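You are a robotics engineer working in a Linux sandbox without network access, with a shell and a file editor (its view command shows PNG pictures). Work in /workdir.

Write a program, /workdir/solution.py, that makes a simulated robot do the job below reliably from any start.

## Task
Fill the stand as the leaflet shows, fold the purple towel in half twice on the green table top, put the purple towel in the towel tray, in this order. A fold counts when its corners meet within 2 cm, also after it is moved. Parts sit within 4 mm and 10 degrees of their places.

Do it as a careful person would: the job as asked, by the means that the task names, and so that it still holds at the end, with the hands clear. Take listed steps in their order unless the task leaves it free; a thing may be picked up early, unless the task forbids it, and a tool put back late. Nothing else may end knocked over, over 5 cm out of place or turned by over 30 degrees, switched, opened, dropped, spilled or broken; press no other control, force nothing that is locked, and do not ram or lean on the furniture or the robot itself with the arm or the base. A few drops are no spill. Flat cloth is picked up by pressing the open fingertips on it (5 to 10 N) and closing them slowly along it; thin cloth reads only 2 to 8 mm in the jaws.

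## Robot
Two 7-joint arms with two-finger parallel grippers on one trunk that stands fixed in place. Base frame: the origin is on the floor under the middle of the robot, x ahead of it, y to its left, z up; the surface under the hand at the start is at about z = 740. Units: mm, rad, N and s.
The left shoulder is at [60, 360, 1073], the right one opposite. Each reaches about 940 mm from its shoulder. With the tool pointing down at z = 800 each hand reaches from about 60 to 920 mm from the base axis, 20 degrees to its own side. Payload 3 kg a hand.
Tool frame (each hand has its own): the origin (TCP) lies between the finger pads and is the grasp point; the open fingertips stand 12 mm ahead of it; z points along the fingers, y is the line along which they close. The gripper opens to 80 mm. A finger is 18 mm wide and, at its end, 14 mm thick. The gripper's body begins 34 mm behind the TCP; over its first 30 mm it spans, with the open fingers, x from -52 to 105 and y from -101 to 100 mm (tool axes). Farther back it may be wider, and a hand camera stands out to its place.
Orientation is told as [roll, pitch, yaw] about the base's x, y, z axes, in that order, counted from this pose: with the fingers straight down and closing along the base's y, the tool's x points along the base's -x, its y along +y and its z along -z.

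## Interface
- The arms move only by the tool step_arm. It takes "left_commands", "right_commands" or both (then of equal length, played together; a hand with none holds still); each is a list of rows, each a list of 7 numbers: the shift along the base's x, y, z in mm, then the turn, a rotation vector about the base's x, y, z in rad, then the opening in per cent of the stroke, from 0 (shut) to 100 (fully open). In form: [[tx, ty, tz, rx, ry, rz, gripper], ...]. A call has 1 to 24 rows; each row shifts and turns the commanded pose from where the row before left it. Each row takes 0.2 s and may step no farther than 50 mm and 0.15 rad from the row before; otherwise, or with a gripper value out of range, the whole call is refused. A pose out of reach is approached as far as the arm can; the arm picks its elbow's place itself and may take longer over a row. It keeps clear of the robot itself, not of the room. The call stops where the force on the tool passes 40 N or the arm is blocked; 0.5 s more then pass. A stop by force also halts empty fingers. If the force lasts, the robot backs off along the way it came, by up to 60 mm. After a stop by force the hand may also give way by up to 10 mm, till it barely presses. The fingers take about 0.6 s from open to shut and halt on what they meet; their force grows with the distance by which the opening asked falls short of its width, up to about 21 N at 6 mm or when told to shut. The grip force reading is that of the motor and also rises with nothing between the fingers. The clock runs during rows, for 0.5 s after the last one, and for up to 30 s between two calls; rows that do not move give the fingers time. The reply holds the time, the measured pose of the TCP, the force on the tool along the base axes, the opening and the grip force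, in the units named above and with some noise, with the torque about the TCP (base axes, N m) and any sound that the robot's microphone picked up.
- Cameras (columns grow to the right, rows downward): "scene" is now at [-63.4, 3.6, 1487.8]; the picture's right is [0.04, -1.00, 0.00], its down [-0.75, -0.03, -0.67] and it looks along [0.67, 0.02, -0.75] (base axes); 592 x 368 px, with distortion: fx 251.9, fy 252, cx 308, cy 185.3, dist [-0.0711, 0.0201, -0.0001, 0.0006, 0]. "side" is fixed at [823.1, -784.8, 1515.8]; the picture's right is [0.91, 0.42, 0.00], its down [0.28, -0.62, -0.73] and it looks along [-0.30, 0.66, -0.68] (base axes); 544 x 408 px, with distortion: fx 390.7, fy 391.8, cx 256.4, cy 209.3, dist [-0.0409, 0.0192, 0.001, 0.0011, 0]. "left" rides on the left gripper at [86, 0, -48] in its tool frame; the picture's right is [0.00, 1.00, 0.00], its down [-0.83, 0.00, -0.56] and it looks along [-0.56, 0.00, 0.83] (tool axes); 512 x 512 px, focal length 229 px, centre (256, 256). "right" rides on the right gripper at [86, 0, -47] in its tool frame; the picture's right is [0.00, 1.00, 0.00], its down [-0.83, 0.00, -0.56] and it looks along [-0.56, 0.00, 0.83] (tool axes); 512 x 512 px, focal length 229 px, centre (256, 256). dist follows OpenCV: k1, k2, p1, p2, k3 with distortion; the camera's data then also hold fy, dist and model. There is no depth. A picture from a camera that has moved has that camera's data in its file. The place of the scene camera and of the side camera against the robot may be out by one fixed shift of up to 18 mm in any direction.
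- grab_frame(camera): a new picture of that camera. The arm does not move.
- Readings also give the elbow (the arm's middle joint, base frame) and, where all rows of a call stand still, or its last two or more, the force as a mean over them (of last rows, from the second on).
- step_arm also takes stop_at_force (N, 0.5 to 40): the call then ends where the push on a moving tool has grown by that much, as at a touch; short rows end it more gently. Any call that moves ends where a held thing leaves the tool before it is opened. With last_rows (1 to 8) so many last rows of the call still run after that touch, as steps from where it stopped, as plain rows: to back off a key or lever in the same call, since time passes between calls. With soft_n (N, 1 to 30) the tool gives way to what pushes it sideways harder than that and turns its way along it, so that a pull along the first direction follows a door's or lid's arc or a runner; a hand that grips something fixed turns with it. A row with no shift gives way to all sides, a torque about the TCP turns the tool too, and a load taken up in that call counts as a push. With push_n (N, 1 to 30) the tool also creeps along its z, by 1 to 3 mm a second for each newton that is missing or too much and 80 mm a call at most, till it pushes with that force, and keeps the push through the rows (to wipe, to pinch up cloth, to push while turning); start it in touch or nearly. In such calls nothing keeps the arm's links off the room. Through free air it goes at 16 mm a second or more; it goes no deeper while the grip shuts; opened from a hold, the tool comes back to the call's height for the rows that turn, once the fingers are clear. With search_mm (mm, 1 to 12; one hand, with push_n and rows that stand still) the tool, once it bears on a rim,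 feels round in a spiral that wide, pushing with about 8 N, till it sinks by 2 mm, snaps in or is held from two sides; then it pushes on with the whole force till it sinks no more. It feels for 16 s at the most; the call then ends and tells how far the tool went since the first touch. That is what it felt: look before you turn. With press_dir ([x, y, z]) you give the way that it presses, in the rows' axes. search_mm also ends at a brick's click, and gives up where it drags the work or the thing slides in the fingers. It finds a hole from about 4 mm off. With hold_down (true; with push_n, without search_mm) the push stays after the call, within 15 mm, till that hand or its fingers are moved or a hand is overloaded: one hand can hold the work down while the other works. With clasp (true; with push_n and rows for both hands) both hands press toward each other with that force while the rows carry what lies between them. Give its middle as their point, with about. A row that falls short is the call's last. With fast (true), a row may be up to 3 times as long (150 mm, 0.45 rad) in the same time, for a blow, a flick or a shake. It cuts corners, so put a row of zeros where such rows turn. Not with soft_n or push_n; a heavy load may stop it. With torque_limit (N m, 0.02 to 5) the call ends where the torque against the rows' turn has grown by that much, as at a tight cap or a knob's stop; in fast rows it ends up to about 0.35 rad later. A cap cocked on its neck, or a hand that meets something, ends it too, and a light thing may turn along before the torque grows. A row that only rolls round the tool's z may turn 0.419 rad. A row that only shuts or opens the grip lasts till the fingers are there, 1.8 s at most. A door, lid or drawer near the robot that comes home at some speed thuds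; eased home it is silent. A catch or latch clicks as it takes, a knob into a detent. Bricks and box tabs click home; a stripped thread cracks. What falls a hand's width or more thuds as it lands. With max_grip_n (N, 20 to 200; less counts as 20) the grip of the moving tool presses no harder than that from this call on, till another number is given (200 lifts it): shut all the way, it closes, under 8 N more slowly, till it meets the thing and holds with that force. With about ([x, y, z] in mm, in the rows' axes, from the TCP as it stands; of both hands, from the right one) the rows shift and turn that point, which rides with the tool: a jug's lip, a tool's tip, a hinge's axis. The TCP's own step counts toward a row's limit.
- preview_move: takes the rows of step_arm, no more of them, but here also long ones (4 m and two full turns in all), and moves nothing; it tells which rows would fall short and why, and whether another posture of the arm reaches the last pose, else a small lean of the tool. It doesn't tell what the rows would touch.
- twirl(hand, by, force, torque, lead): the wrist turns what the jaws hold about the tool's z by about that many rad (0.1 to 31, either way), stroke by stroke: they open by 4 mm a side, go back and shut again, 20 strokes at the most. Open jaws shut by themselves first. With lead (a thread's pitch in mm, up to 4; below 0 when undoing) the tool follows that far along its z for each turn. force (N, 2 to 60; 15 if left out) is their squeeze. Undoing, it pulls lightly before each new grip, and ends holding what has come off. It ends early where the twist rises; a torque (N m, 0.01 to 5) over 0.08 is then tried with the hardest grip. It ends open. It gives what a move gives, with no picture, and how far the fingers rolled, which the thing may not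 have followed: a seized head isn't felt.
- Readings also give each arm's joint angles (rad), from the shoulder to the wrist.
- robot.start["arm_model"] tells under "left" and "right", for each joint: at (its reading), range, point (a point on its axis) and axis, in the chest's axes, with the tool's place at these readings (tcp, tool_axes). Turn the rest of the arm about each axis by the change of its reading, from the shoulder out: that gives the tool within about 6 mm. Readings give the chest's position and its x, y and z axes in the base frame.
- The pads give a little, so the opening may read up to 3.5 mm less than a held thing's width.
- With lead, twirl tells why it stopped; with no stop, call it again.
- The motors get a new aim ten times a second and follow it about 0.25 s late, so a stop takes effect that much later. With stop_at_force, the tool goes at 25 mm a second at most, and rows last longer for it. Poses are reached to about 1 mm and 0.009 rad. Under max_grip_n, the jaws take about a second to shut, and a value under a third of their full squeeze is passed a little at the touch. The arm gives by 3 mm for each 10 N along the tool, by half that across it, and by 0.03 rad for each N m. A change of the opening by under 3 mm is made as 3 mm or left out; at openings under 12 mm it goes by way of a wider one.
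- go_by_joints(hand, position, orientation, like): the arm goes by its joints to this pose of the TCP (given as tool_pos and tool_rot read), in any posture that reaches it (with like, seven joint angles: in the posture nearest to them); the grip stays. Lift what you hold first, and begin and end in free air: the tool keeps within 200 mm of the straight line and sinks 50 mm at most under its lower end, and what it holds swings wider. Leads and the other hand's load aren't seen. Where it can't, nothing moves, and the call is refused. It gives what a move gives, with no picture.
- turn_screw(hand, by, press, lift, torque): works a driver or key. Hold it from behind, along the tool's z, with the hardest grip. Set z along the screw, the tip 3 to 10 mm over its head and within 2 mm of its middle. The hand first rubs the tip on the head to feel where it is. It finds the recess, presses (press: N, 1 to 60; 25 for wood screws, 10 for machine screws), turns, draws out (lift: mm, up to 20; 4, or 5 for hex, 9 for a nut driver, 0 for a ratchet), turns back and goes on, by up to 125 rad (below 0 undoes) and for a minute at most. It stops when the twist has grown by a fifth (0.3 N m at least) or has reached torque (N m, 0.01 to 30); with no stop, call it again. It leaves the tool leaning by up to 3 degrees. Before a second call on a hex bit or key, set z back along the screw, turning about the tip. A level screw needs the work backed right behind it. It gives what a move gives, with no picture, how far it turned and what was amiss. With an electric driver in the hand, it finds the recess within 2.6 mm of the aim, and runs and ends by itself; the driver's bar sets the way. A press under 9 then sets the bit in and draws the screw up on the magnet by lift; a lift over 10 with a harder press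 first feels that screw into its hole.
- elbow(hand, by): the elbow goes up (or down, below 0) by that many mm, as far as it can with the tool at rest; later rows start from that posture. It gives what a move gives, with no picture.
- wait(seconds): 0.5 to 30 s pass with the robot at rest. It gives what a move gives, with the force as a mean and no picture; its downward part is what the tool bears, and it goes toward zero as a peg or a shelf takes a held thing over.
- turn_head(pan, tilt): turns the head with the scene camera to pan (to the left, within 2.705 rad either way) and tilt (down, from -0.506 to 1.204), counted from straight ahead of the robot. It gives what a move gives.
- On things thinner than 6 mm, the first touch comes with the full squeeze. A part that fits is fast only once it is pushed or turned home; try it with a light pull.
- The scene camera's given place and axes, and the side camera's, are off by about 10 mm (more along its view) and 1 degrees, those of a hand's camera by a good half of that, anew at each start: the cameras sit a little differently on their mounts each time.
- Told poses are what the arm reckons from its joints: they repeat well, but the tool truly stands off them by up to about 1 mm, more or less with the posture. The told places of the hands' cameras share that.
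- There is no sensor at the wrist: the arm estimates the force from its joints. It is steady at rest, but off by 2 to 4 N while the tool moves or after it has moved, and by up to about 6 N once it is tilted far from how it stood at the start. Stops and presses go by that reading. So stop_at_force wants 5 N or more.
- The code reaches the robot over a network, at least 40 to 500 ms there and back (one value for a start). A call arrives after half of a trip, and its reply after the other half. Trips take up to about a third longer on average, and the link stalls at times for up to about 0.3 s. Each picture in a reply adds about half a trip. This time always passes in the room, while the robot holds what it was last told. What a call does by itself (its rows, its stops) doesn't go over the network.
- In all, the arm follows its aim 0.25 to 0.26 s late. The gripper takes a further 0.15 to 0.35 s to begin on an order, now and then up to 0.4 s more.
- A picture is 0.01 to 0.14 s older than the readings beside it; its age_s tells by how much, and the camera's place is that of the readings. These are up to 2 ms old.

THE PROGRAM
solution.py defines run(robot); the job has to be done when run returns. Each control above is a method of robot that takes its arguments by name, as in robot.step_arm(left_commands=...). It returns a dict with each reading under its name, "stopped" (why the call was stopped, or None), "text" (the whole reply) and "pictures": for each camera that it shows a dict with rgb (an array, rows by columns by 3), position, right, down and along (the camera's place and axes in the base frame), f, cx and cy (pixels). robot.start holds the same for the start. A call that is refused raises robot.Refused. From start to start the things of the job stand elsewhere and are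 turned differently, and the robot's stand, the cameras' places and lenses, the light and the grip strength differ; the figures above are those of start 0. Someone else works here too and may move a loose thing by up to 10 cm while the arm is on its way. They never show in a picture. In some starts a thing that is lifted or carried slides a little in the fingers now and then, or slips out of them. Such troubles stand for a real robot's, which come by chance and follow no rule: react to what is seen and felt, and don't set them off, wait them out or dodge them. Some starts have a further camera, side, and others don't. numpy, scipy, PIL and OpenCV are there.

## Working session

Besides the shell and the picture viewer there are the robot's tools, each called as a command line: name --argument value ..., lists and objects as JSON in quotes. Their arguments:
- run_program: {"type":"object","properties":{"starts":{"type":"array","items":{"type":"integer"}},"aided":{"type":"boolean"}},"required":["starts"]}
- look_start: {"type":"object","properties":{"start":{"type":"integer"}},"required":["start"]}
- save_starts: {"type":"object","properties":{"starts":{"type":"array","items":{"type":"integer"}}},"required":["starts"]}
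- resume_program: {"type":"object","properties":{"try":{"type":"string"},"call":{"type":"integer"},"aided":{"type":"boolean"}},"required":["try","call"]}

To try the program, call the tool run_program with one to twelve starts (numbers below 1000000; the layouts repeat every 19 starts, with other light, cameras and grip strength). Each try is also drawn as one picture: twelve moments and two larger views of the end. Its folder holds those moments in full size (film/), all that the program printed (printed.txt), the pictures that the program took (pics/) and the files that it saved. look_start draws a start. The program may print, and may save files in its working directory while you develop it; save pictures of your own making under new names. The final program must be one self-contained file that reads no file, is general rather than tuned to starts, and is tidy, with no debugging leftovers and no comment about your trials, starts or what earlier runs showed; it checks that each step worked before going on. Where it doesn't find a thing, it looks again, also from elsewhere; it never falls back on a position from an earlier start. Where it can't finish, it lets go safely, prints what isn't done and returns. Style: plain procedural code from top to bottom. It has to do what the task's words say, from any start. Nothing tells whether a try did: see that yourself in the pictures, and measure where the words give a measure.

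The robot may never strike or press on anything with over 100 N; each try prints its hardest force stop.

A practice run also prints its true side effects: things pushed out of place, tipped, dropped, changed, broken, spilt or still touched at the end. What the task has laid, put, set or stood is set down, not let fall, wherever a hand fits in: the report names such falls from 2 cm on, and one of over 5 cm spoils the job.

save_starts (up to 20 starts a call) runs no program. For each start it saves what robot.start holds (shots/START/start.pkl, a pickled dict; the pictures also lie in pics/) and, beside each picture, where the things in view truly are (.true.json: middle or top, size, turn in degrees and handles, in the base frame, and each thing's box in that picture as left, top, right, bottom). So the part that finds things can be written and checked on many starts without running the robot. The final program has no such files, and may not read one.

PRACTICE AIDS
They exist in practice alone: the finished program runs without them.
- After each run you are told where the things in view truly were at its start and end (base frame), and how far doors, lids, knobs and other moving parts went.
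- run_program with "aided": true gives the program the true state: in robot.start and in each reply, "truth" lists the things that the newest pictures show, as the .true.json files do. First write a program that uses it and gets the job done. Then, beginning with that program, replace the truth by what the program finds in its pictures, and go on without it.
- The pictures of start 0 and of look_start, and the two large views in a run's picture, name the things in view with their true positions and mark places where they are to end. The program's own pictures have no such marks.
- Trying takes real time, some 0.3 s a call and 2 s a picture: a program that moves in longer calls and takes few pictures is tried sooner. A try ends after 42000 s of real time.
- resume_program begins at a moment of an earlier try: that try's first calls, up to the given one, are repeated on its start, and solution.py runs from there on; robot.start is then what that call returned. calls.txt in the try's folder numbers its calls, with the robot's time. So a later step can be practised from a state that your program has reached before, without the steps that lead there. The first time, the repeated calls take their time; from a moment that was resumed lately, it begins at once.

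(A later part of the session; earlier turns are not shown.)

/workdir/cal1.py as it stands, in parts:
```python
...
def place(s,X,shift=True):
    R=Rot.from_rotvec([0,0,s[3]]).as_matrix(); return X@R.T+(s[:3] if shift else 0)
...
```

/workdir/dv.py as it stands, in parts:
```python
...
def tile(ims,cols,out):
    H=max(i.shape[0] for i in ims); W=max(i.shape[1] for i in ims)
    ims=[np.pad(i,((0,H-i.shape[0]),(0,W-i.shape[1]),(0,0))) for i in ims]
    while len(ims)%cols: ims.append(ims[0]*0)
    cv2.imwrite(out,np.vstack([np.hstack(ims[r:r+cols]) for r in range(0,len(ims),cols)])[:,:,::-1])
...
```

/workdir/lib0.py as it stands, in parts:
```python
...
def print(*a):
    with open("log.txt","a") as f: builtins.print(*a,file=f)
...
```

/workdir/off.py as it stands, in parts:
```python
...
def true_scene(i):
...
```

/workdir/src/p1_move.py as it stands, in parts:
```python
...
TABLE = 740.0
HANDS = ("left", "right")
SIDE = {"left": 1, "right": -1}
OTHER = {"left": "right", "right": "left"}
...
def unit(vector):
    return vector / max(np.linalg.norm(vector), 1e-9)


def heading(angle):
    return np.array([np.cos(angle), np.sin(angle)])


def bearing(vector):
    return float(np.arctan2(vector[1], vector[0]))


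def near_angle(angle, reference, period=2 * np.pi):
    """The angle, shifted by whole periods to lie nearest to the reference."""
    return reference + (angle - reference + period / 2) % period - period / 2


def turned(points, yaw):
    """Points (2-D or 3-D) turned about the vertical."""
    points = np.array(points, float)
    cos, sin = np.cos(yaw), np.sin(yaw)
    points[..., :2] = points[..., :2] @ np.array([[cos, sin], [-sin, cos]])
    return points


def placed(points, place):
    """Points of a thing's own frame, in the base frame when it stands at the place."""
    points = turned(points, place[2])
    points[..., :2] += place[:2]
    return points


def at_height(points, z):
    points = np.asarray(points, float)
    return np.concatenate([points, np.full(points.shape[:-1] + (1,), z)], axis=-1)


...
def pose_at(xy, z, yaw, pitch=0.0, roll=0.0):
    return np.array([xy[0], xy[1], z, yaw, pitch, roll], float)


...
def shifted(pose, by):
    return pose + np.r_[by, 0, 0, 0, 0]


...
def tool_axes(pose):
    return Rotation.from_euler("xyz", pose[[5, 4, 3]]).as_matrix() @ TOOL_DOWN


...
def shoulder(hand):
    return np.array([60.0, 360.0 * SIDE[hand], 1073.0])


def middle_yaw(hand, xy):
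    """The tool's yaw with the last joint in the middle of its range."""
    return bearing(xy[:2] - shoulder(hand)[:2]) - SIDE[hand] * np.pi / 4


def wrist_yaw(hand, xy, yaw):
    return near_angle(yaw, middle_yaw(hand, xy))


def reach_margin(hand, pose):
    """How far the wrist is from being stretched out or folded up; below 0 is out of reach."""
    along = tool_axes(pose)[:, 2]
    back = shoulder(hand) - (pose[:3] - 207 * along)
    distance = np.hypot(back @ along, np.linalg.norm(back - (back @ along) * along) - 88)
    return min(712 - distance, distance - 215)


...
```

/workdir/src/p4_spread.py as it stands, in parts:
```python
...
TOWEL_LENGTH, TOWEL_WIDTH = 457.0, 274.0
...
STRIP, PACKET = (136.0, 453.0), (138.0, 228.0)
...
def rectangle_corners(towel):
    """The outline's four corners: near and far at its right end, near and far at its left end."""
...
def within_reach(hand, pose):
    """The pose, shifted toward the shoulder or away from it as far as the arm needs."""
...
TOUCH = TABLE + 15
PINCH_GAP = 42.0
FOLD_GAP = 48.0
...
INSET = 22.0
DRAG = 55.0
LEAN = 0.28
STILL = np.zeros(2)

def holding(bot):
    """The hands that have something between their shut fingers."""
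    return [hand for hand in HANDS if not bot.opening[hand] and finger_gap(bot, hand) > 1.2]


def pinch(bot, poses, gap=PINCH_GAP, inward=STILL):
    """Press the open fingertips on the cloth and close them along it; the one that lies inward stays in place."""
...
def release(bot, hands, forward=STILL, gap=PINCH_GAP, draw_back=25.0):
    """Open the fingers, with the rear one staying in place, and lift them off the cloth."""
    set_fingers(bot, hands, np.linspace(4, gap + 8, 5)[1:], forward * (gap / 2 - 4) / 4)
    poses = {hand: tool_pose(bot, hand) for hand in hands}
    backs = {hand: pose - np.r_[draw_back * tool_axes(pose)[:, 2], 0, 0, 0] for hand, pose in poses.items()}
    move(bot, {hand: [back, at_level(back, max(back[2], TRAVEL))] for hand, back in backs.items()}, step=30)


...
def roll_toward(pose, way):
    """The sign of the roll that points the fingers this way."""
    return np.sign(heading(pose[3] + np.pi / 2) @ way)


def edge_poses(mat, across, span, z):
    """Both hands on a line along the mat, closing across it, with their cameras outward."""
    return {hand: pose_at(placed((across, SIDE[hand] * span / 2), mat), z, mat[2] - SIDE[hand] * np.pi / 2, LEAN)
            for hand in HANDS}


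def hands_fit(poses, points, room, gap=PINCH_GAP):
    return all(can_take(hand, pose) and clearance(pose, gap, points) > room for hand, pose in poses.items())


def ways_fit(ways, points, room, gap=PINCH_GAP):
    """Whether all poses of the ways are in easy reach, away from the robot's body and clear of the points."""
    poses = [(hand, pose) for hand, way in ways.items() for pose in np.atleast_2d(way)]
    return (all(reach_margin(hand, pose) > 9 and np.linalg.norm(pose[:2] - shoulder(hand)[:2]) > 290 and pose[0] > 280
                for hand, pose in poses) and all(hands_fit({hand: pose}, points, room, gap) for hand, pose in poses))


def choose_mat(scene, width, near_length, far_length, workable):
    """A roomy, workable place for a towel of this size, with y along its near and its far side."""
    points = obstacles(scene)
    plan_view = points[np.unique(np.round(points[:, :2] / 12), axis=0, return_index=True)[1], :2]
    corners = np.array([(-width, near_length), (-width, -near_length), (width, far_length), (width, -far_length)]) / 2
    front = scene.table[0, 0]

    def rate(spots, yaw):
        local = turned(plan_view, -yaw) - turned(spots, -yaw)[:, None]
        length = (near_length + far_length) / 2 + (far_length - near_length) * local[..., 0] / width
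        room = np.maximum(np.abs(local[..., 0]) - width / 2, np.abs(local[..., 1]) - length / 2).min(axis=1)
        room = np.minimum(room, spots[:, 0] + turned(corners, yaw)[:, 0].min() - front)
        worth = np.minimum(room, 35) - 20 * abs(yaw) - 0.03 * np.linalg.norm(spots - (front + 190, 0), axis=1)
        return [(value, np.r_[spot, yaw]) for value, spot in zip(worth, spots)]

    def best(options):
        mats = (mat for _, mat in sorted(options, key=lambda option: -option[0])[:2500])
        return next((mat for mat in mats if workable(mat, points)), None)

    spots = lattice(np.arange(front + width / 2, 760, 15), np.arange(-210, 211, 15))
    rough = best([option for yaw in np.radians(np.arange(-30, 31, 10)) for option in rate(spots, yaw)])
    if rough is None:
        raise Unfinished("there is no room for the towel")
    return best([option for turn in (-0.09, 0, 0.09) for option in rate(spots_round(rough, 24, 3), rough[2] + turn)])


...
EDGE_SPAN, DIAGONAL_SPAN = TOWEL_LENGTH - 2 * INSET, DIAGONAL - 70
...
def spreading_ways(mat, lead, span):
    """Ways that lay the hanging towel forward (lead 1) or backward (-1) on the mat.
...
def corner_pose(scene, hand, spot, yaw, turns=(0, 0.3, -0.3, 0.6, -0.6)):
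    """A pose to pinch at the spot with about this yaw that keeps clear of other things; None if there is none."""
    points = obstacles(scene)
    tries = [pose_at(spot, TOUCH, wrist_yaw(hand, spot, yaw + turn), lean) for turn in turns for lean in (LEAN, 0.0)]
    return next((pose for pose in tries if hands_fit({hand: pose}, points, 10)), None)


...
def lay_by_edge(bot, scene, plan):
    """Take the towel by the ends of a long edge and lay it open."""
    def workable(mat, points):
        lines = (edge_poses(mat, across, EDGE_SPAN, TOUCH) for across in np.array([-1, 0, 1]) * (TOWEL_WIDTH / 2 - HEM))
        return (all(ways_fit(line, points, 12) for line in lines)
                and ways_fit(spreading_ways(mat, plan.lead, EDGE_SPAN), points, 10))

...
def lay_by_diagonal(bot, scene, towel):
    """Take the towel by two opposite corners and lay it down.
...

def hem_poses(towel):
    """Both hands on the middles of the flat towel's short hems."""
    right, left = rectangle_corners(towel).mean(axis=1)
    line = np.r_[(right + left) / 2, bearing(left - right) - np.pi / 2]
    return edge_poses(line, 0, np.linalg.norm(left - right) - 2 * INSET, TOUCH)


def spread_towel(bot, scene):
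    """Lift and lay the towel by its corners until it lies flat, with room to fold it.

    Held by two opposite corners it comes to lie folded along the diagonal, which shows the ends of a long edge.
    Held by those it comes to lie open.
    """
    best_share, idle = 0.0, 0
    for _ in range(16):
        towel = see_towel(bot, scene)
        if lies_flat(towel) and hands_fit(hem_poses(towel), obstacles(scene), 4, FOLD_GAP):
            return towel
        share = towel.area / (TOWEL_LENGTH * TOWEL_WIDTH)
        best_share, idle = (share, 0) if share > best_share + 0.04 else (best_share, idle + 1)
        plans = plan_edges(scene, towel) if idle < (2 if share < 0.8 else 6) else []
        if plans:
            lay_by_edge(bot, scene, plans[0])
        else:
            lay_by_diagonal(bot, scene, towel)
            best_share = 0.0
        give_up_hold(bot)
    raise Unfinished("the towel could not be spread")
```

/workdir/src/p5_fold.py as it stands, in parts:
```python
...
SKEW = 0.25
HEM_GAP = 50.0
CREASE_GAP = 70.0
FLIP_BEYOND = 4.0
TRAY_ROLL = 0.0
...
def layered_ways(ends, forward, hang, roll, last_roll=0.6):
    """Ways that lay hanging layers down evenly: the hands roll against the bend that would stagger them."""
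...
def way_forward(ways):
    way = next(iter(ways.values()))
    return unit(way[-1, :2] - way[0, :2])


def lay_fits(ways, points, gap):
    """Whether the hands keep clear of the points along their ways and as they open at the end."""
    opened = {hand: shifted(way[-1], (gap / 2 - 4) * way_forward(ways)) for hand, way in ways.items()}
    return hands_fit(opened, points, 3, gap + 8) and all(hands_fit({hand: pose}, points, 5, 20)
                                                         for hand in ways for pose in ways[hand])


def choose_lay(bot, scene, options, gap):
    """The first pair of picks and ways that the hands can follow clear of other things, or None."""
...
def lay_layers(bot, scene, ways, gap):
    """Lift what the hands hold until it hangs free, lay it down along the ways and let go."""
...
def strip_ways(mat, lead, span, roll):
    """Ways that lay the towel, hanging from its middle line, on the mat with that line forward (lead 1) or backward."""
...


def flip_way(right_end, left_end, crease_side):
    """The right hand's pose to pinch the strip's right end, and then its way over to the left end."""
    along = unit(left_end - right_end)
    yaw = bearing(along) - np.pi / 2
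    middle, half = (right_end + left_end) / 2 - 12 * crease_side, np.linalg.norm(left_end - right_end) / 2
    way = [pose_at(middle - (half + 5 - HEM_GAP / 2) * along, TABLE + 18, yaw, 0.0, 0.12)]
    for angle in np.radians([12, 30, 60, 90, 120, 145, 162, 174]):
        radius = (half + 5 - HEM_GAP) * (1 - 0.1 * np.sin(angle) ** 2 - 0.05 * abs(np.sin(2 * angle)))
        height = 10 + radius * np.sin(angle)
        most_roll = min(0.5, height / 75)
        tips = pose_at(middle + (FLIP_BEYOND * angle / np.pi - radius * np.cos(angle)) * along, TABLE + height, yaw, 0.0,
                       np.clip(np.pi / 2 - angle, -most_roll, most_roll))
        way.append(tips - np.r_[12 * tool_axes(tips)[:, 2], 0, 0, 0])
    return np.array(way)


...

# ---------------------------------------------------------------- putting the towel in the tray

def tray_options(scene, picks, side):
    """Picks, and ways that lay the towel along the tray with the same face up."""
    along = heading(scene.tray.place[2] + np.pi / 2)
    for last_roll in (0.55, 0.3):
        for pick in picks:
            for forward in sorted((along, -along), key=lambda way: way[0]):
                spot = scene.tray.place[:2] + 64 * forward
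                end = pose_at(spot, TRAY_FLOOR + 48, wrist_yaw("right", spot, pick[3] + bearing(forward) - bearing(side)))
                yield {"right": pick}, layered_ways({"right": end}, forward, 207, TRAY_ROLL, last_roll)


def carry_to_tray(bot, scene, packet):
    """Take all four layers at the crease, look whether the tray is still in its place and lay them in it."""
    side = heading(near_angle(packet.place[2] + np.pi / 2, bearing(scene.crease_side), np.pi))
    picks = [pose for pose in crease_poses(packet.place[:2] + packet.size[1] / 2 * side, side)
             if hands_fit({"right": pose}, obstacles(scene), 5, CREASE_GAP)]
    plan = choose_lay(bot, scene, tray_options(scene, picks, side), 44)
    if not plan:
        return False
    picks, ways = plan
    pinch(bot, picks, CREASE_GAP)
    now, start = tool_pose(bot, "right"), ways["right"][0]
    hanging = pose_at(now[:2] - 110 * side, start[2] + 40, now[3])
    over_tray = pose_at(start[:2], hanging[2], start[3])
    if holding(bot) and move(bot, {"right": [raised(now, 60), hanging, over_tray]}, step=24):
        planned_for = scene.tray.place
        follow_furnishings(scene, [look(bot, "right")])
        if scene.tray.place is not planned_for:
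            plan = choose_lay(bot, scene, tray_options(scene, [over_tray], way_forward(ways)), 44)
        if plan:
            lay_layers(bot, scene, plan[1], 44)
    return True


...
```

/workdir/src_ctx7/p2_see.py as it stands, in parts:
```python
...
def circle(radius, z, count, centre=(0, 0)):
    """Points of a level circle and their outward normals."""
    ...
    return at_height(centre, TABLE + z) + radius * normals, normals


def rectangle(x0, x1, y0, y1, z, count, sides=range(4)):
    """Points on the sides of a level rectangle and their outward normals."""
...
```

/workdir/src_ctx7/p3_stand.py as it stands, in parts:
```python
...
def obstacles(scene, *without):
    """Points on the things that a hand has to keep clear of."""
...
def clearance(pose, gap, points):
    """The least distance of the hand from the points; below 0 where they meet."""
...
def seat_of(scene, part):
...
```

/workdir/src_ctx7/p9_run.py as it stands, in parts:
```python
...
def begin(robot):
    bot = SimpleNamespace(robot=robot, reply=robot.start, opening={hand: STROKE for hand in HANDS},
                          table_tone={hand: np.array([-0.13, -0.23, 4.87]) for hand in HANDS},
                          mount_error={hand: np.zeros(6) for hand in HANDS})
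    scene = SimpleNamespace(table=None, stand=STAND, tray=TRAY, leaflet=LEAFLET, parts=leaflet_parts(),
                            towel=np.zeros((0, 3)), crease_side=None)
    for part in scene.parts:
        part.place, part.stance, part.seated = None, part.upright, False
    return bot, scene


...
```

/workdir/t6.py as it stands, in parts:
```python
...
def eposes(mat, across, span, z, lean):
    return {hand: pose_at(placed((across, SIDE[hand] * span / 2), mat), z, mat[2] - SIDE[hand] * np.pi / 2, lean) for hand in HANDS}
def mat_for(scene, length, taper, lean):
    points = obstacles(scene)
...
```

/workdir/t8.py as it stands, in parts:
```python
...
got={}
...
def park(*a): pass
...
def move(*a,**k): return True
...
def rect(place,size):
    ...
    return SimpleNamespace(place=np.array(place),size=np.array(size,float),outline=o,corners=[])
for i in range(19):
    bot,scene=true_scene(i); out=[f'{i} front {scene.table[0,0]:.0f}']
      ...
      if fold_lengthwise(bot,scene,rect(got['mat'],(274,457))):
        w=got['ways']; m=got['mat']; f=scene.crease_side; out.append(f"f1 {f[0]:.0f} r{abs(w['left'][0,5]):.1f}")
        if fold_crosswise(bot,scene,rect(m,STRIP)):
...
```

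```bash
cd /workdir && python3 - <<'E'
p='src/p4_spread.py'; s=open(p).read()
a=s.index('def ways_fit'); b=s.index('def choose_mat')
s=s[:a]+'''def ways_fit(ways, points, room, gap=PINCH_GAP):
    return all(hands_fit({hand: pose}, points, room, gap) for hand in ways for pose in ways[hand])


'''+s[b:]
s=s.replace('''    front = scene.table[0, 0]

''','''    front = max(scene.table[0, 0], 235)

''')
s=s.replace('''        room = np.minimum(room, spots[:, 0] + turned(corners, yaw)[:, 0].min() - front)
''','''        tips = spots[:, None] + turned(corners, yaw)
        off_shoulders = np.linalg.norm(np.abs(tips) - shoulder("left")[:2], axis=2) - 250
        room = np.min([room, tips[..., 0].min(axis=1) - front, off_shoulders.min(axis=1)], axis=0)
''')
s=s.replace("return (all(ways_fit(line, points, 12) for line in lines)","return (all(hands_fit(line, points, 12) for line in lines)")
open(p,'w').write(s)
p='src/p5_fold.py'; s=open(p).read()
s=s.replace('''    return hands_fit(opened, points, 3, gap + 8) and all(hands_fit({hand: pose}, points, 5, 20)
                                                         for hand in ways for pose in ways[hand])
''','''    return hands_fit(opened, points, 3, gap + 8) and ways_fit(ways, points, 5, 20)
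''')
a=s.index('def flip_way'); b=s.index('# ---------------------------------------------------------------- putting')
s=s[:a]+'''def flip_way(own_end, other_end, crease_side):
    """The pose to pinch one end of the strip, and then the way over to its other end."""
    along, half = unit(other_end - own_end), np.linalg.norm(other_end - own_end) / 2
    middle, yaw = (own_end + other_end) / 2 - 12 * crease_side, near_angle(bearing(along) - np.pi / 2, 0.0, np.pi)
    way = [pose_at(middle - (half + 5 - HEM_GAP / 2) * along, TABLE + 18, yaw)]
    ahead = roll_toward(way[0], along)
    way[0][5] = 0.12 * ahead
    for angle in np.radians([12, 30, 60, 90, 120, 145, 162, 174]):
        radius = (half + 5 - HEM_GAP) * (1 - 0.1 * np.sin(angle) ** 2 - 0.05 * abs(np.sin(2 * angle)))
        height = 10 + radius * np.sin(angle)
        roll = np.clip(np.pi / 2 - angle, *np.array([-1, 1]) * min(0.5, height / 75))
        tips = pose_at(middle + (FLIP_BEYOND * angle / np.pi - radius * np.cos(angle)) * along, TABLE + height,
                       yaw, 0.0, roll * ahead)
        way.append(tips - np.r_[12 * tool_axes(tips)[:, 2], 0, 0, 0])
    return np.array(way)


def flip_fits(hand, way, points):
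    opened = shifted(way[-1], 26 * way_forward({hand: way}))
    return hands_fit({hand: opened}, points, 5, 70) and ways_fit({hand: way}, points, 5, HEM_GAP)


def crease_poses(crease, side, points):
    """Poses of the right hand across the folded towel's crease, with the outer finger on the table beyond it."""
    spot, yaw = crease - (CREASE_GAP / 2 - 6) * side, bearing(side) - np.pi / 2
    poses = [pose_at(spot, TABLE + 24, wrist_yaw("right", spot, yaw + turn), 0.0, roll)
             for turn, roll in ((0.0, -0.2), (np.pi, 0.2))]
    return [pose for pose in sorted(poses, key=lambda pose: abs(pose[3])) if hands_fit({"right": pose}, points, 5, CREASE_GAP)]


def flipping_hand(mat, points):
    """The hand that can fold a strip that lies about on the mat, so that it can be taken up then; or None."""
    for hand in HANDS[::-1]:
        side = SIDE[hand] * heading(mat[2] + np.pi / 2)
        ends = [mat[:2] + way * (TOWEL_LENGTH / 2 + 15) * side for way in (1, -1)]
        if crease_poses(mat[:2] + 25 * heading(mat[2] + 1), side, points) and all(
                flip_fits(hand, flip_way(*ends, 1.5 * lead * heading(mat[2])), points) for lead in (-1, 1)):
            return hand
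    return None


def fold_lengthwise(bot, scene, towel):
    """Lift the towel by the middles of its short hems, so that its halves hang side by side, and lay it down.

    The hands pinch a little askew. That shifts the upper half toward the end that will stay on the table,
    which makes up for its shorter way round the inside of the next fold.
    """
    hems = hem_poses(towel)
    span = np.linalg.norm(hems["left"][:2] - hems["right"][:2]) + 2
    mat = choose_mat(scene, *STRIP, STRIP[1], lambda mat, points: (
        lay_fits(strip_ways(mat, -1, span, 1.1), points, PINCH_GAP) and flipping_hand(mat, points)))
    scene.flipper = flipping_hand(mat, obstacles(scene))
    options = (({hand: pose - [0, 0, 0, lead * SIDE[scene.flipper] * SKEW, 0, 0] for hand, pose in hems.items()},
                strip_ways(mat, lead, span, roll)) for roll in (1.1, 0.8, 0.4) for lead in (-1, 1))
    plan = choose_lay(bot, scene, options, PINCH_GAP)
    if plan:
        pinch(bot, plan[0], FOLD_GAP)
        lay_layers(bot, scene, plan[1], PINCH_GAP)
    return bool(plan)


def fold_crosswise(bot, scene, strip):
    """Pinch up one end of the strip and lay it over onto the other."""
    hand = scene.flipper
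    own_end, other_end = rectangle_corners(strip).mean(axis=1)[::-SIDE[hand]]
    way, along = flip_way(own_end, other_end, scene.crease_side), unit(other_end - own_end)
    if not flip_fits(hand, way, obstacles(scene)):
        return False
    park(bot, [OTHER[hand]])
    pinch(bot, {hand: way[0]}, HEM_GAP, along)
    if holding(bot) and move(bot, {hand: way[1:-1]}, step=22) and move(bot, {hand: way[-1]}, step=12):
        release(bot, [hand], along, 60, draw_back=0)
        scene.crease_side, scene.towel = -along, at_height([other_end - 110 * along], TABLE)
    return True


'''+s[b:]
s=s.replace('''    picks = [pose for pose in crease_poses(packet.place[:2] + packet.size[1] / 2 * side, side)
             if hands_fit({"right": pose}, obstacles(scene), 5, CREASE_GAP)]
''','''    picks = crease_poses(packet.place[:2] + packet.size[1] / 2 * side, side, obstacles(scene))
''')
open(p,'w').write(s)
p='src/p9_run.py'; s=open(p).read()
s=s.replace("crease_side=None)","crease_side=None, flipper=None)")
open(p,'w').write(s)
E
sed -i 's/out.append(f"f1 {f\[0\]:.0f}/out.append(f"{scene.flipper[0]} f1 {f[0]:.0f}/' t8.py; python3 t8.py
```

```text
0 front 355 | (546 -3 0) room 36 0.2s | (546 -18 0) room 36 0.2s | (546 -18 0) room 36 0.2s | (504 -30 0) room 52 2.3s | r f1 -1 r1.1 | fwd 1 yaws 0.0 1.8
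1 front 205 | (759 -135 25) room 40 0.4s | (459 102 -20) room 16 0.8s | (459 102 -20) room 16 0.8s | (699 -156 10) room 35 2.3s | r f1 -1 r1.1 | NO CARRY
2 front 355 | (546 0 0) room 68 0.2s | (546 0 0) room 51 0.2s | (546 0 0) room 51 0.2s | (513 -36 0) room 89 2.3s | r f1 -1 r1.1 | fwd -1 yaws 0.0 -2.0
3 front 305 | (496 0 0) room 99 0.2s | (496 0 0) room 69 0.2s | (496 0 0) room 69 0.2s | (487 -18 0) room 95 1.9s | r f1 -1 r1.1 | fwd -1 yaws 0.0 -1.6
4 front 305 | (496 0 0) room 65 0.2s | (496 0 0) room 43 0.2s | (496 0 0) room 43 0.2s | (481 -15 0) room 60 2.0s | r f1 -1 r1.1 | fwd -1 yaws 0.0 -1.9
5 front 405 | (596 0 0) room 38 0.1s | (611 -15 15) room 9 0.9s | (611 -15 15) room 9 0.9s | (515 39 0) room 37 1.9s | l f1 -1 r1.1 | fwd -1 yaws 0.0 2.0
6 front 355 | (531 174 0) room 36 0.2s | (546 168 0) room 36 0.2s | (546 168 0) room 36 0.2s | (468 165 0) room 35 0.9s | l f1 -1 r1.1 | fwd -1 yaws 0.0 1.1
7 front 255 | (467 -18 15) room 14 2.1s | (605 -48 30) room -27 2.2s | (605 -48 30) room -27 1.6s | (458 -51 -25) room 26 1.2s | l f1 -1 r1.1 | fwd -1 yaws -0.4 1.9
8 front 305 | (496 0 0) room 37 0.1s | (481 -57 0) room 42 0.6s | (481 -57 0) room 42 0.6s | (487 -18 0) room 42 0.7s | r f1 -1 r1.1 | fwd -1 yaws 0.0 -1.4
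9 front 305 | (496 0 0) room 40 0.1s | (496 0 0) room 38 0.1s | (496 0 0) room 38 0.2s | (463 3 0) room 37 0.8s | l f1 -1 r1.1 | fwd -1 yaws 0.0 1.5
10 front 205 | (735 -81 25) room 35 0.3s | (426 0 0) room 13 0.3s | (426 0 0) room 13 0.4s | (465 33 30) room 36 1.5s | r f1 -1 r1.1 | fwd -1 yaws 0.5 -1.7
11 front 205 | (444 126 -10) room 26 0.9s | (477 111 5) room 13 0.7s | (477 111 5) room 13 0.7s | (723 -141 20) room 35 2.3s | r f1 -1 r1.1 | fwd -1 yaws 3.5 1.6
12 front 355 | (528 -57 0) room 33 0.2s | (510 -30 0) room 20 0.6s | (510 -30 0) room 20 0.6s | (552 -63 15) room 40 4.3s | r f1 -1 r1.1 | NO F2
13 front 255 | (467 0 0) room 63 0.2s | (458 -15 0) room 66 0.4s | (458 -15 0) room 66 0.4s | (446 0 0) room 56 0.3s | r f1 -1 r1.1 | fwd -1 yaws 0.0 -1.9
14 front 305 | (496 0 0) room 93 0.2s | (496 0 0) room 62 0.2s | (496 0 0) room 62 0.2s | (487 -18 0) room 82 1.8s | r f1 -1 r1.1 | fwd -1 yaws 0.0 -1.6
15 front 305 | (496 0 0) room 75 0.2s | (496 -12 0) room 53 0.4s | (496 -12 0) room 53 0.4s | (487 -18 0) room 72 1.9s | r f1 -1 r1.1 | fwd -1 yaws 0.0 -1.3
16 front 305 | (496 0 0) room 91 0.2s | (496 0 0) room 91 0.2s | (496 0 0) room 91 0.2s | (487 -18 0) room 95 2.0s | r f1 -1 r1.1 | fwd -1 yaws 0.0 -1.6
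17 front 305 | (460 -33 0) room 16 0.2s | (457 -54 0) room 12 0.4s | (457 -54 0) room 12 0.4s | (451 -6 0) room 35 0.3s | r f1 -1 r1.1 | fwd -1 yaws 0.0 -1.7
18 front 355 | (531 -39 0) room 35 0.2s | (546 -75 0) room 35 0.3s | (546 -75 0) room 35 0.3s | (492 -48 0) room 36 0.6s | r f1 -1 r1.1 | fwd 1 yaws 0.0 1.3
```

```bash
cd /workdir && cat > t11.py <<'E'
src=open('t8.py').read().split('for i in range(19)')[0]; exec(src)
ims=[]
for i in map(int,sys.argv[1].split(',')):
    bot,scene=true_scene(i); out=[]
    for p in scene.parts: p.place,p.seated=seat_of(scene,p),True
    im=np.full((330,450,3),255,np.uint8); px=lambda q:(int(225-q[1]/3),int(330-q[0]/3))
    cv2.rectangle(im,px(scene.table[0]),px(scene.table[1]),(0,150,0))
    for q in obstacles(scene): cv2.circle(im,px(q),1,(int(min(255,(q[2]-740)*2)),0,0),-1)
    for h in HANDS: cv2.circle(im,px(shoulder(h)),8,(0,0,0))
    def draw(m,w,l,c): cv2.polylines(im,[np.array([px(q) for q in placed(np.array([(-w,-l),(w,-l),(w,l),(-w,l)])/2,m)])],True,c)
    lay_by_diagonal(bot,scene,rect((500,0,0),(100,100))); draw(got['mat'],274,533,(200,200,0))
    lay_by_edge(bot,scene,SimpleNamespace(lead=1,poses=0,inward=0)); draw(got['mat'],274,457,(160,0,200))
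    fold_lengthwise(bot,scene,rect(got['mat'],(274,457))); draw(got['mat'],136,453,(0,0,255))
    cv2.putText(im,str(i),(4,14),0,.5,(0,0,0)); ims.append(im)
tile(ims,3,'v/a.png')
E
python3 t11.py 1,5,7,10,11,12
```

```text
(no output)
```

View /workdir/v/a.png

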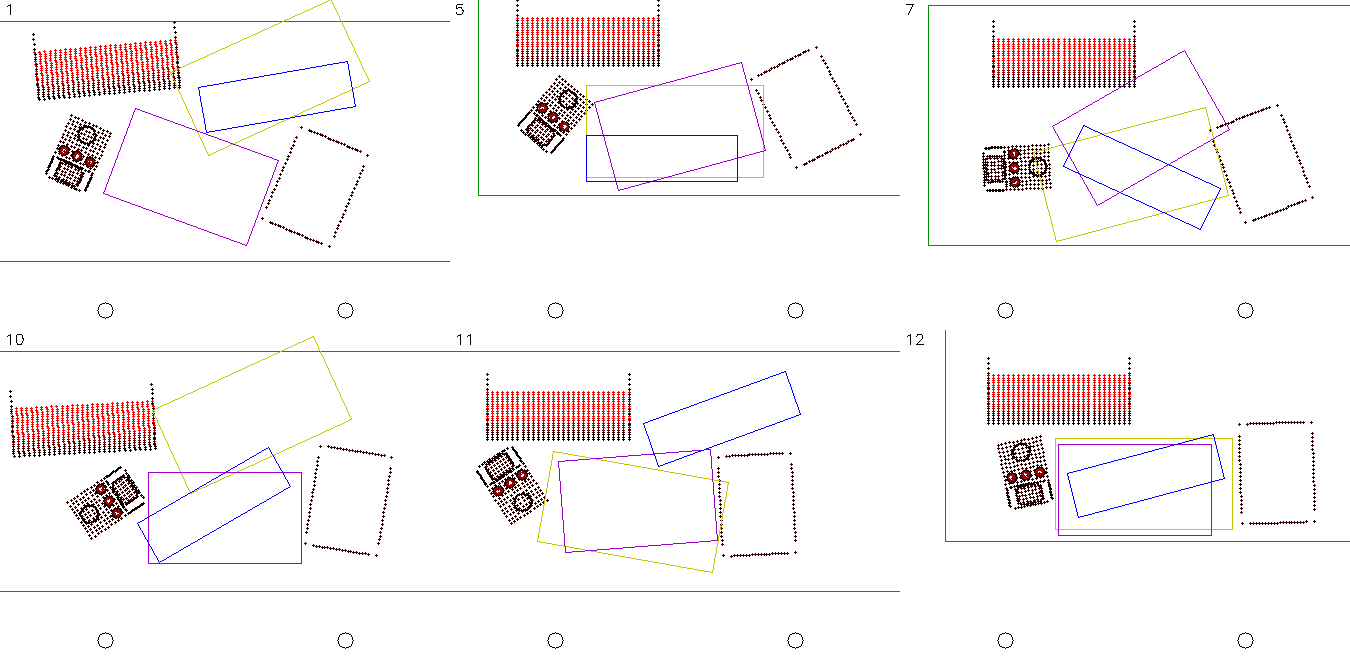

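```bash
cd /workdir && python3 - <<'E'
p='src/p4_spread.py'; s=open(p).read()
s=s.replace('''    front = max(scene.table[0, 0], 235)
''','''    front, back = max(scene.table[0, 0], 235), scene.table[1, 0]
''')
s=s.replace('''        room = np.min([room, tips[..., 0].min(axis=1) - front, off_shoulders.min(axis=1)], axis=0)
        worth = np.minimum(room, 35) - 20 * abs(yaw) - 0.03 * np.linalg.norm(spots - (front + 190, 0), axis=1)
''','''        room = np.minimum(room, np.min([tips[..., 0] - front, back - tips[..., 0], off_shoulders], axis=(0, 2)))
        worth = (np.minimum(room, 35) + 2 * np.minimum(room, 10) - 20 * abs(yaw)
                 - 0.07 * np.linalg.norm(spots - (front + 190, 0), axis=1))
''')
open(p,'w').write(s)
E
cat > t12.py <<'E'
src=open('t8.py').read().split('for i in range(19)')[0]; exec(src)
_hf=hands_fit
for i in (1,5,7,10,11,12,17):
  for LEAN,less in ((0.28,0),(0.28,6),(0.36,0),(0.36,5),(0.45,0)):
    hands_fit=lambda p,q,room,gap=PINCH_GAP:_hf(p,q,room-less,gap)
    bot,scene=true_scene(i); out=[f'{i} lean {LEAN} less {less}']
    for p in scene.parts: p.place,p.seated=seat_of(scene,p),True
    lay_by_edge(bot,scene,SimpleNamespace(lead=1,poses=0,inward=0)); print(*out)
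E
python3 t12.py
```

```text
1 lean 0.28 less 0 (459 102 -20) room 16 0.7s
1 lean 0.28 less 6 (465 114 -15) room 25 0.3s
1 lean 0.36 less 0 (465 114 -15) room 25 0.3s
1 lean 0.36 less 5 (465 114 -15) room 25 0.3s
1 lean 0.45 less 0 (453 117 -15) room 25 0.3s
5 lean 0.28 less 0 (611 -15 15) room 10 0.3s
5 lean 0.28 less 6 (557 -9 0) room 15 0.5s
5 lean 0.36 less 0 (563 -3 0) room 18 0.3s
5 lean 0.36 less 5 (590 6 0) room 14 0.1s
5 lean 0.45 less 0 (590 6 0) room 14 0.2s
7 lean 0.28 less 0 (605 -48 30) room -27 1.8s
7 lean 0.28 less 6 (437 -21 0) room 16 0.3s
7 lean 0.36 less 0 (608 -57 30) room -29 2.3s
7 lean 0.36 less 5 (440 -21 0) room 16 0.2s
7 lean 0.45 less 0 (440 -21 0) room 16 0.2s
10 lean 0.28 less 0 (426 0 0) room 13 0.2s
10 lean 0.28 less 6 (453 -3 -5) room 18 0.2s
10 lean 0.36 less 0 (453 -3 -5) room 18 0.2s
10 lean 0.36 less 5 (453 -3 -5) room 18 0.2s
10 lean 0.45 less 0 (453 -3 -5) room 18 0.2s
11 lean 0.28 less 0 (477 111 5) room 13 0.6s
11 lean 0.28 less 6 (468 123 0) room 25 0.3s
11 lean 0.36 less 0 (447 132 -5) room 22 0.3s
11 lean 0.36 less 5 (450 135 -5) room 22 0.4s
11 lean 0.45 less 0 (444 129 -5) room 19 0.3s
12 lean 0.28 less 0 (510 -30 0) room 20 0.5s
12 lean 0.28 less 6 (534 -30 5) room 24 0.5s
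12 lean 0.36 less 0 (510 -30 0) room 20 0.5s
12 lean 0.36 less 5 (516 -36 0) room 26 0.4s
12 lean 0.45 less 0 (507 -27 0) room 17 0.7s
17 lean 0.28 less 0 (457 -54 0) room 12 0.4s
17 lean 0.28 less 6 (514 -54 -10) room 18 0.2s
17 lean 0.36 less 0 (514 -54 -10) room 18 0.2s
17 lean 0.36 less 5 (511 -54 -10) room 19 0.2s
17 lean 0.45 less 0 (511 -54 -10) room 19 0.2s
```

```bash
cd /workdir && python3 - <<'E'
p='src/p4_spread.py'; s=open(p).read()
s=s.replace("LEAN = 0.28\n","LEAN, STEEP_LEAN = 0.28, 0.44\n")
s=s.replace('''def edge_poses(mat, across, span, z):''','''def edge_poses(mat, across, span, z, lean=LEAN):''').replace("mat[2] - SIDE[hand] * np.pi / 2, LEAN)\n            for hand","mat[2] - SIDE[hand] * np.pi / 2, lean)\n            for hand")
s=s.replace("all(hands_fit(line, points, 12) for line in lines)","all(hands_fit(line, points, 6) for line in lines)")
s=s.replace("lean) for turn in turns for lean in (LEAN, 0.0)]","lean)\n             for turn in turns for lean in (LEAN, 0.0, STEEP_LEAN)]")
a=s.index('def hem_poses'); b=s.index('def spread_towel')
s=s[:a]+'''def hem_poses(scene, towel):
    """Both hands on the middles of the flat towel's short hems; None if they don't fit there."""
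    right, left = rectangle_corners(towel).mean(axis=1)
    line, span = np.r_[(right + left) / 2, bearing(left - right) - np.pi / 2], np.linalg.norm(left - right) - 2 * INSET
    tries = [edge_poses(line, 0, span, TOUCH, lean) for lean in (LEAN, STEEP_LEAN)]
    return next((poses for poses in tries if hands_fit(poses, obstacles(scene), 6, FOLD_GAP)), None)


'''+s[b:]
s=s.replace("hands_fit(hem_poses(towel), obstacles(scene), 4, FOLD_GAP)","hem_poses(scene, towel)")
open(p,'w').write(s)
p='src/p5_fold.py'; s=open(p).read()
s=s.replace("hem_poses(towel)","hem_poses(scene, towel)")
open(p,'w').write(s)
E
python3 t8.py | cut -c1-210
```

```text
0 front 355 | (546 -3 0) room 36 0.2s | (546 -18 0) room 36 0.2s | (546 -18 0) room 36 0.2s | (504 -30 0) room 52 2.3s | r f1 -1 r1.1 | fwd 1 yaws 0.0 1.8
1 front 205 | (561 90 35) room 19 0.3s | (465 114 -15) room 25 0.3s | (465 114 -15) room 25 0.3s | (672 -102 20) room 36 1.4s | r f1 -1 r1.1 | NO CARRY
2 front 355 | (546 0 0) room 68 0.2s | (546 0 0) room 51 0.2s | (546 0 0) room 51 0.2s | (513 -36 0) room 89 2.2s | r f1 -1 r1.1 | fwd -1 yaws 0.0 -2.0
3 front 305 | (496 0 0) room 99 0.2s | (496 0 0) room 69 0.2s | (496 0 0) room 69 0.2s | (487 -18 0) room 95 1.9s | r f1 -1 r1.1 | fwd -1 yaws 0.0 -1.6
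4 front 305 | (496 0 0) room 65 0.2s | (496 0 0) room 43 0.2s | (496 0 0) room 43 0.2s | (481 -15 0) room 60 1.9s | r f1 -1 r1.1 | fwd -1 yaws 0.0 -1.9
5 front 405 | (596 0 0) room 38 0.1s | (557 -9 0) room 15 0.5s | (557 -9 0) room 15 0.5s | (515 39 0) room 37 2.0s | l f1 -1 r1.1 | fwd -1 yaws 0.0 2.0
6 front 355 | (531 174 0) room 36 0.1s | (546 168 0) room 36 0.2s | (546 168 0) room 36 0.2s | (468 165 0) room 35 0.8s | l f1 -1 r1.1 | fwd -1 yaws 0.0 1.1
7 front 255 | (467 -18 15) room 14 1.7s | (437 -21 0) room 16 0.3s | (611 -51 30) room -23 1.6s | (458 -51 -25) room 26 1.3s | l f1 -1 r1.1 | fwd -1 yaws -0.4 1.9
8 front 305 | (496 0 0) room 37 0.2s | (481 -48 0) room 47 0.5s | (481 -48 0) room 47 0.5s | (487 -18 0) room 42 0.9s | r f1 -1 r1.1 | fwd -1 yaws 0.0 -1.4
9 front 305 | (496 0 0) room 40 0.2s | (496 0 0) room 38 0.2s | (496 0 0) room 38 0.2s | (463 3 0) room 37 1.0s | l f1 -1 r1.1 | fwd -1 yaws 0.0 1.5
10 front 205 | (438 18 0) room 2 0.5s | (453 -3 -5) room 18 0.3s | (453 -3 -5) room 18 0.3s | (465 33 30) room 36 0.5s | r f1 -1 r1.1 | fwd -1 yaws 0.5 -1.7
11 front 205 | (444 126 -10) room 26 0.9s | (468 123 0) room 25 0.4s | (468 123 0) room 25 0.4s | (723 -141 20) room 35 2.4s | r f1 -1 r1.1 | fwd -1 yaws 3.5 1.6
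12 front 355 | (528 -57 0) room 33 0.2s | (534 -30 5) room 24 0.7s | (534 -30 5) room 24 0.7s | (552 -63 15) room 40 4.1s | r f1 -1 r1.1 | NO F2
13 front 255 | (467 0 0) room 63 0.2s | (455 -6 0) room 57 0.3s | (455 -6 0) room 57 0.3s | (446 0 0) room 56 0.3s | r f1 -1 r1.1 | fwd -1 yaws 0.0 -1.9
14 front 305 | (496 0 0) room 93 0.2s | (496 0 0) room 62 0.2s | (496 0 0) room 62 0.2s | (487 -18 0) room 82 2.0s | r f1 -1 r1.1 | fwd -1 yaws 0.0 -1.6
15 front 305 | (496 0 0) room 75 0.2s | (496 -6 0) room 49 0.3s | (496 -6 0) room 49 0.3s | (487 -18 0) room 72 2.0s | r f1 -1 r1.1 | fwd -1 yaws 0.0 -1.3
16 front 305 | (496 0 0) room 91 0.2s | (496 0 0) room 91 0.2s | (496 0 0) room 91 0.2s | (487 -18 0) room 95 2.0s | r f1 -1 r1.1 | fwd -1 yaws 0.0 -1.6
17 front 305 | (460 -33 0) room 16 0.2s | (514 -54 -10) room 18 0.3s | (514 -54 -10) room 18 0.3s | (451 -6 0) room 35 0.3s | r f1 -1 r1.1 | fwd -1 yaws 0.0 -1.7
18 front 355 | (531 -39 0) room 35 0.2s | (546 -75 0) room 35 0.2s | (546 -75 0) room 35 0.2s | (492 -48 0) room 36 0.7s | r f1 -1 r1.1 | fwd 1 yaws 0.0 1.3
```

```bash
cd /workdir && cat > t12.py <<'E'
src=open('t8.py').read().split('for i in range(19)')[0]; exec(src)
def S(i):
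    global out
    bot,scene=true_scene(i); out=[]
    for p in scene.parts: p.place,p.seated=seat_of(scene,p),True
    return bot,scene,obstacles(scene)
def show(hand,way,P,gap=42): print(hand,[(round(reach_margin(hand,p)),round(clearance(p,gap,P)),round(float(p[3]-middle_yaw(hand,p)),1)) for p in way])
bot,scene,P=S(7); m=np.array([437,-21,0.])
for h,w in spreading_ways(m,1,EDGE_SPAN).items(): show(h,w,P)
bot,scene,P=S(12); m=np.array([552,-63,np.radians(15)]); e=rectangle_corners(rect(m,STRIP)).mean(axis=1)
w=flip_way(*e,-heading(m[2])); show('right',w,P,50)
bot,scene,P=S(1); m=np.array([672,-102,np.radians(20)]); side=-heading(m[2]+np.pi/2); print(scene.tray.place)
pk=crease_poses(m[:2],side,P); print(pk)
for p,w in tray_options(scene,pk,side): show('right',w['right'],P,20)
for i in (1,11):
  bot,scene,P=S(i)
  for m in ([465,114,-.26],[440,110,0],[420,90,-.3]):
    m=np.array(m,float); print(i,m,lay_fits(strip_ways(m,-1,415,1.1),P,42),lay_fits(strip_ways(m,1,415,1.1),P,42),flipping_hand(m,P))
    for h,w in strip_ways(m,-1,415,1.1).items(): show(h,w,P,20)
    for hand in HANDS:
        side = SIDE[hand] * heading(m[2] + np.pi / 2); ends = [m[:2] + way * (TOWEL_LENGTH / 2 + 15) * side for way in (1, -1)]
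        show(hand,flip_way(*ends,-heading(m[2])),P,50)
E
python3 t12.py
```

```text
left [(39, 297, 0.1), (48, 249, -0.1), (71, 193, -0.2), (95, 139, -0.3), (88, 47, -0.4), (160, 7, -0.4)]
right [(14, 292, 0.0), (22, 259, 0.2), (46, 227, 0.3), (71, 188, 0.4), (67, 88, 0.5), (143, 38, 0.5)]
right [(219, 16, -0.7), (216, 13, -0.8), (227, 67, -0.8), (235, 148, -0.9), (210, 194, -1.1), (134, 128, -1.2), (102, 68, -1.3), (82, 42, -1.3), (87, 25, -1.3)]
[ 429. -271.   -2.]
[array([662.1, -74.7, 764. ,   0.3,   0. ,   0.2]), array([662.1, -74.7, 764. ,   3.5,   0. ,  -0.2])]
right [(232, 204, -2.8), (209, 170, -2.8), (153, 150, -2.9), (107, 141, -2.9), (0, 12, -3.1)]
right [(-18, 204, -0.4), (-10, 170, -0.2), (19, 150, -0.0), (49, 141, 0.1), (240, 12, 0.2)]
right [(232, 204, 0.4), (209, 170, 0.3), (153, 150, 0.3), (107, 141, 0.2), (0, 12, 0.0)]
right [(-18, 204, -3.5), (-10, 170, -3.3), (19, 150, -3.2), (49, 141, -3.1), (240, 12, -2.9)]
right [(232, 204, -2.8), (209, 170, -2.8), (153, 150, -2.9), (107, 141, -2.9), (10, 34, -3.1)]
right [(-18, 204, -0.4), (-10, 170, -0.2), (19, 150, -0.0), (49, 141, 0.1), (190, 34, 0.2)]
right [(232, 204, 0.4), (209, 170, 0.3), (153, 150, 0.3), (107, 141, 0.2), (10, 34, 0.0)]
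right [(-18, 204, -3.5), (-10, 170, -3.3), (19, 150, -3.2), (49, 141, -3.1), (190, 34, -2.9)]
1 [465.  114.   -0.3] True True None
left [(198, 50, -0.9), (163, 26, -0.9), (129, 23, -0.9), (84, 29, -1.0), (63, 29, -1.0)]
right [(160, 71, 0.1), (139, 38, 0.0), (123, 18, -0.1), (125, 36, -0.2), (136, 32, -0.2)]
left [(192, -21, 0.6), (199, -17, 0.7), (183, 24, 0.7), (168, 111, 0.9), (190, 238, 1.1), (224, 139, 1.2), (187, 81, 1.3), (163, 43, 1.4), (164, 9, 1.4)]
right [(139, -6, -1.7), (112, 26, -1.7), (119, 69, -1.7), (170, 141, -1.8), (164, 235, -1.9), (-20, 108, -2.0), (-77, 35, -2.0), (-108, -9, -2.0), (-103, -21, -2.0)]
1 [440. 110.   0.] False False None
left [(119, 34, -0.7), (82, 50, -0.7), (39, 66, -0.7), (12, 87, -0.7), (3, 92, -0.7)]
right [(178, 79, 0.3), (143, 40, 0.3), (109, 10, 0.2), (98, 0, 0.2), (109, 14, 0.1)]
left [(108, 11, 0.9), (103, 12, 0.9), (91, 28, 1.0), (94, 115, 1.2), (170, 241, 1.4), (198, 138, 1.5), (152, 81, 1.6), (124, 38, 1.6), (127, 14, 1.6)]
right [(165, -3, -1.3), (144, 24, -1.4), (146, 68, -1.4), (182, 140, -1.6), (181, 238, -1.7), (18, 112, -1.8), (-35, 38, -1.8), (-64, 12, -1.8), (-60, 9, -1.8)]
1 [420.   90.   -0.3] True False None
left [(167, 76, -0.9), (135, 61, -0.9), (99, 52, -0.9), (58, 53, -0.9), (36, 52, -0.9)]
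right [(107, 59, 0.0), (92, 26, -0.0), (84, 23, -0.2), (90, 19, -0.3), (99, 19, -0.3)]
left [(159, -12, 0.6), (164, -4, 0.7), (149, 44, 0.8), (135, 137, 0.9), (166, 239, 1.1), (237, 129, 1.3), (197, 77, 1.4), (173, 24, 1.5), (174, 2, 1.5)]
right [(86, 22, -1.7), (59, 7, -1.8), (64, 63, -1.8), (116, 129, -1.9), (212, 241, -2.0), (23, 134, -2.0), (-35, 56, -2.0), (-67, 6, -2.1), (-61, -9, -2.1)]
11 [465.  114.   -0.3] True False None
left [(198, 63, -0.9), (163, 56, -0.9), (129, 20, -0.9), (84, 31, -1.0), (63, 17, -1.0)]
right [(160, 62, 0.1), (139, 37, 0.0), (123, 26, -0.1), (125, 49, -0.2), (136, 55, -0.2)]
left [(192, 9, 0.6), (199, 21, 0.7), (183, 65, 0.7), (168, 143, 0.9), (190, 228, 1.1), (224, 135, 1.2), (187, 81, 1.3), (163, 40, 1.4), (164, 4, 1.4)]
right [(139, -5, -1.7), (112, 22, -1.7), (119, 69, -1.7), (170, 137, -1.8), (164, 227, -1.9), (-20, 140, -2.0), (-77, 73, -2.0), (-108, 33, -2.0), (-103, 11, -2.0)]
11 [440. 110.   0.] False False None
left [(119, 74, -0.7), (82, 52, -0.7), (39, 64, -0.7), (12, 81, -0.7), (3, 81, -0.7)]
right [(178, 64, 0.3), (143, 33, 0.3), (109, 10, 0.2), (98, 13, 0.2), (109, 29, 0.1)]
left [(108, -12, 0.9), (103, -2, 0.9), (91, 49, 1.0), (94, 142, 1.2), (170, 251, 1.4), (198, 134, 1.5), (152, 83, 1.6), (124, 35, 1.6), (127, 4, 1.6)]
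right [(165, 2, -1.3), (144, 18, -1.4), (146, 73, -1.4), (182, 136, -1.6), (181, 251, -1.7), (18, 138, -1.8), (-35, 61, -1.8), (-64, 10, -1.8), (-60, -10, -1.8)]
11 [420.   90.   -0.3] True False None
left [(167, 97, -0.9), (135, 72, -0.9), (99, 50, -0.9), (58, 44, -0.9), (36, 45, -0.9)]
right [(107, 56, 0.0), (92, 31, -0.0), (84, 19, -0.2), (90, 39, -0.3), (99, 41, -0.3)]
left [(159, 18, 0.6), (164, 22, 0.7), (149, 75, 0.8), (135, 163, 0.9), (166, 240, 1.1), (237, 130, 1.3), (197, 83, 1.4), (173, 28, 1.5), (174, -2, 1.5)]
right [(86, 7, -1.7), (59, 12, -1.8), (64, 69, -1.8), (116, 131, -1.9), (212, 242, -2.0), (23, 160, -2.0), (-35, 86, -2.0), (-67, 40, -2.1), (-61, 11, -2.1)]
```

```bash
cd /workdir && python3 - <<'E'
p='src/p4_spread.py'; s=open(p).read()
s=s.replace("and ways_fit(spreading_ways(mat, plan.lead, EDGE_SPAN), points, 10))","and ways_fit(spreading_ways(mat, plan.lead, EDGE_SPAN), points, 5))")
open(p,'w').write(s)
p='src/p5_fold.py'; s=open(p).read()
s=s.replace('''def flip_fits(hand, way, points):
    opened = shifted(way[-1], 26 * way_forward({hand: way}))
    return hands_fit({hand: opened}, points, 5, 70) and ways_fit({hand: way}, points, 5, HEM_GAP)
''','''def flip_fits(hand, way, points, room):
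    opened = shifted(way[-1], 26 * way_forward({hand: way}))
    return hands_fit({hand: opened}, points, room, 68) and ways_fit({hand: way[:-1]}, points, room, HEM_GAP)
''')
s=s.replace('''        ends = [mat[:2] + way * (TOWEL_LENGTH / 2 + 15) * side for way in (1, -1)]
        if crease_poses(mat[:2] + 25 * heading(mat[2] + 1), side, points) and all(
                flip_fits(hand, flip_way(*ends, 1.5 * lead * heading(mat[2])), points) for lead in (-1, 1)):
            return hand
''','''        ways = (flip_way(mat[:2] + half * side, mat[:2] - half * side, 1.5 * lead * heading(mat[2]))
                for half in (STRIP[1] / 2 + 14, STRIP[1] / 2) for lead in (-1, 1))
        if all(flip_fits(hand, way, points, 6) for way in ways) and crease_poses(mat[:2] + (20, 20), side, points):
            return hand
''')
s=s.replace("if not flip_fits(hand, way, obstacles(scene)):","if not flip_fits(hand, way, obstacles(scene), 1):")
s=s.replace('''                yield {"right": pick}, layered_ways({"right": end}, forward, 207, TRAY_ROLL, last_roll)
''','''                way = layered_ways({"right": end}, forward, 207, TRAY_ROLL, last_roll)["right"]
                way[:2] += within_reach("right", way[0]) - way[0]
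                yield {"right": pick}, {"right": way}
''')
open(p,'w').write(s)
E
python3 t8.py | cut -c1-210 | awk -F'|' '{print $1,$4,$5,$6,$7}'
```

```text
0 front 355   (546 -18 0) room 36 0.2s   (501 -24 0) room 46 1.9s   r f1 -1 r1.1   fwd -1 yaws 0.0 -1.3
1 front 205   (465 114 -15) room 25 0.3s   (672 -102 20) room 36 1.5s   r f1 -1 r1.1   fwd 1 yaws 0.3 1.2
2 front 355   (546 0 0) room 51 0.2s   (522 -39 0) room 92 2.2s   r f1 -1 r1.1   fwd -1 yaws 0.0 -2.0
3 front 305   (496 0 0) room 69 0.2s   (484 -12 0) room 101 1.3s   r f1 -1 r1.1   fwd -1 yaws 0.0 -1.6
4 front 305   (496 0 0) room 43 0.2s   (481 -12 0) room 57 1.5s   r f1 -1 r1.1   fwd -1 yaws 0.0 -1.9
5 front 405   (557 -9 0) room 15 0.5s   (521 39 0) room 33 1.5s   l f1 -1 r1.1   fwd -1 yaws 0.0 2.0
6 front 355   (546 168 0) room 36 0.2s   (468 165 0) room 35 0.8s   l f1 -1 r1.1   fwd -1 yaws 0.0 1.1
7 front 255   (437 -21 0) room 16 0.3s   (401 -21 15) room 21 2.7s   r f1 -1 r1.1   fwd -1 yaws 0.3 -1.2
8 front 305   (481 -48 0) room 47 0.5s   (484 -12 0) room 40 0.6s   r f1 -1 r1.1   fwd -1 yaws 0.0 -1.4
9 front 305   (496 0 0) room 38 0.2s   (469 3 0) room 37 1.2s   l f1 -1 r1.1   fwd -1 yaws 0.0 1.5
10 front 205   (453 -3 -5) room 18 0.2s   (465 33 30) room 36 0.6s   r f1 -1 r1.1   fwd 1 yaws 0.5 1.4
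11 front 205   (468 123 0) room 25 0.4s   (423 129 -25) room 28 1.1s   l f1 -1 r1.1   fwd -1 yaws -0.4 1.6
12 front 355   (534 -30 5) room 24 0.7s   (543 -48 20) room 36 4.1s   r f1 -1 r1.1   fwd -1 yaws 0.3 -1.5
13 front 255   (455 -6 0) room 57 0.3s   (446 0 0) room 56 0.3s   r f1 -1 r1.1   fwd 1 yaws 0.0 1.3
14 front 305   (496 0 0) room 62 0.2s   (484 -12 0) room 76 1.3s   r f1 -1 r1.1   fwd -1 yaws 0.0 -1.6
15 front 305   (496 -6 0) room 49 0.3s   (484 -12 0) room 69 1.3s   r f1 -1 r1.1   fwd -1 yaws 0.0 -1.3
16 front 305   (496 0 0) room 91 0.2s   (484 -12 0) room 101 1.3s   r f1 -1 r1.1   fwd -1 yaws 0.0 -1.6
17 front 305   (514 -54 -10) room 18 0.3s   (451 -6 0) room 35 0.3s   r f1 -1 r1.1   fwd -1 yaws 0.0 -1.7
18 front 355   (546 -75 0) room 35 0.2s   (489 -48 0) room 36 0.7s   r f1 -1 r1.1   fwd -1 yaws 0.0 -1.8
```

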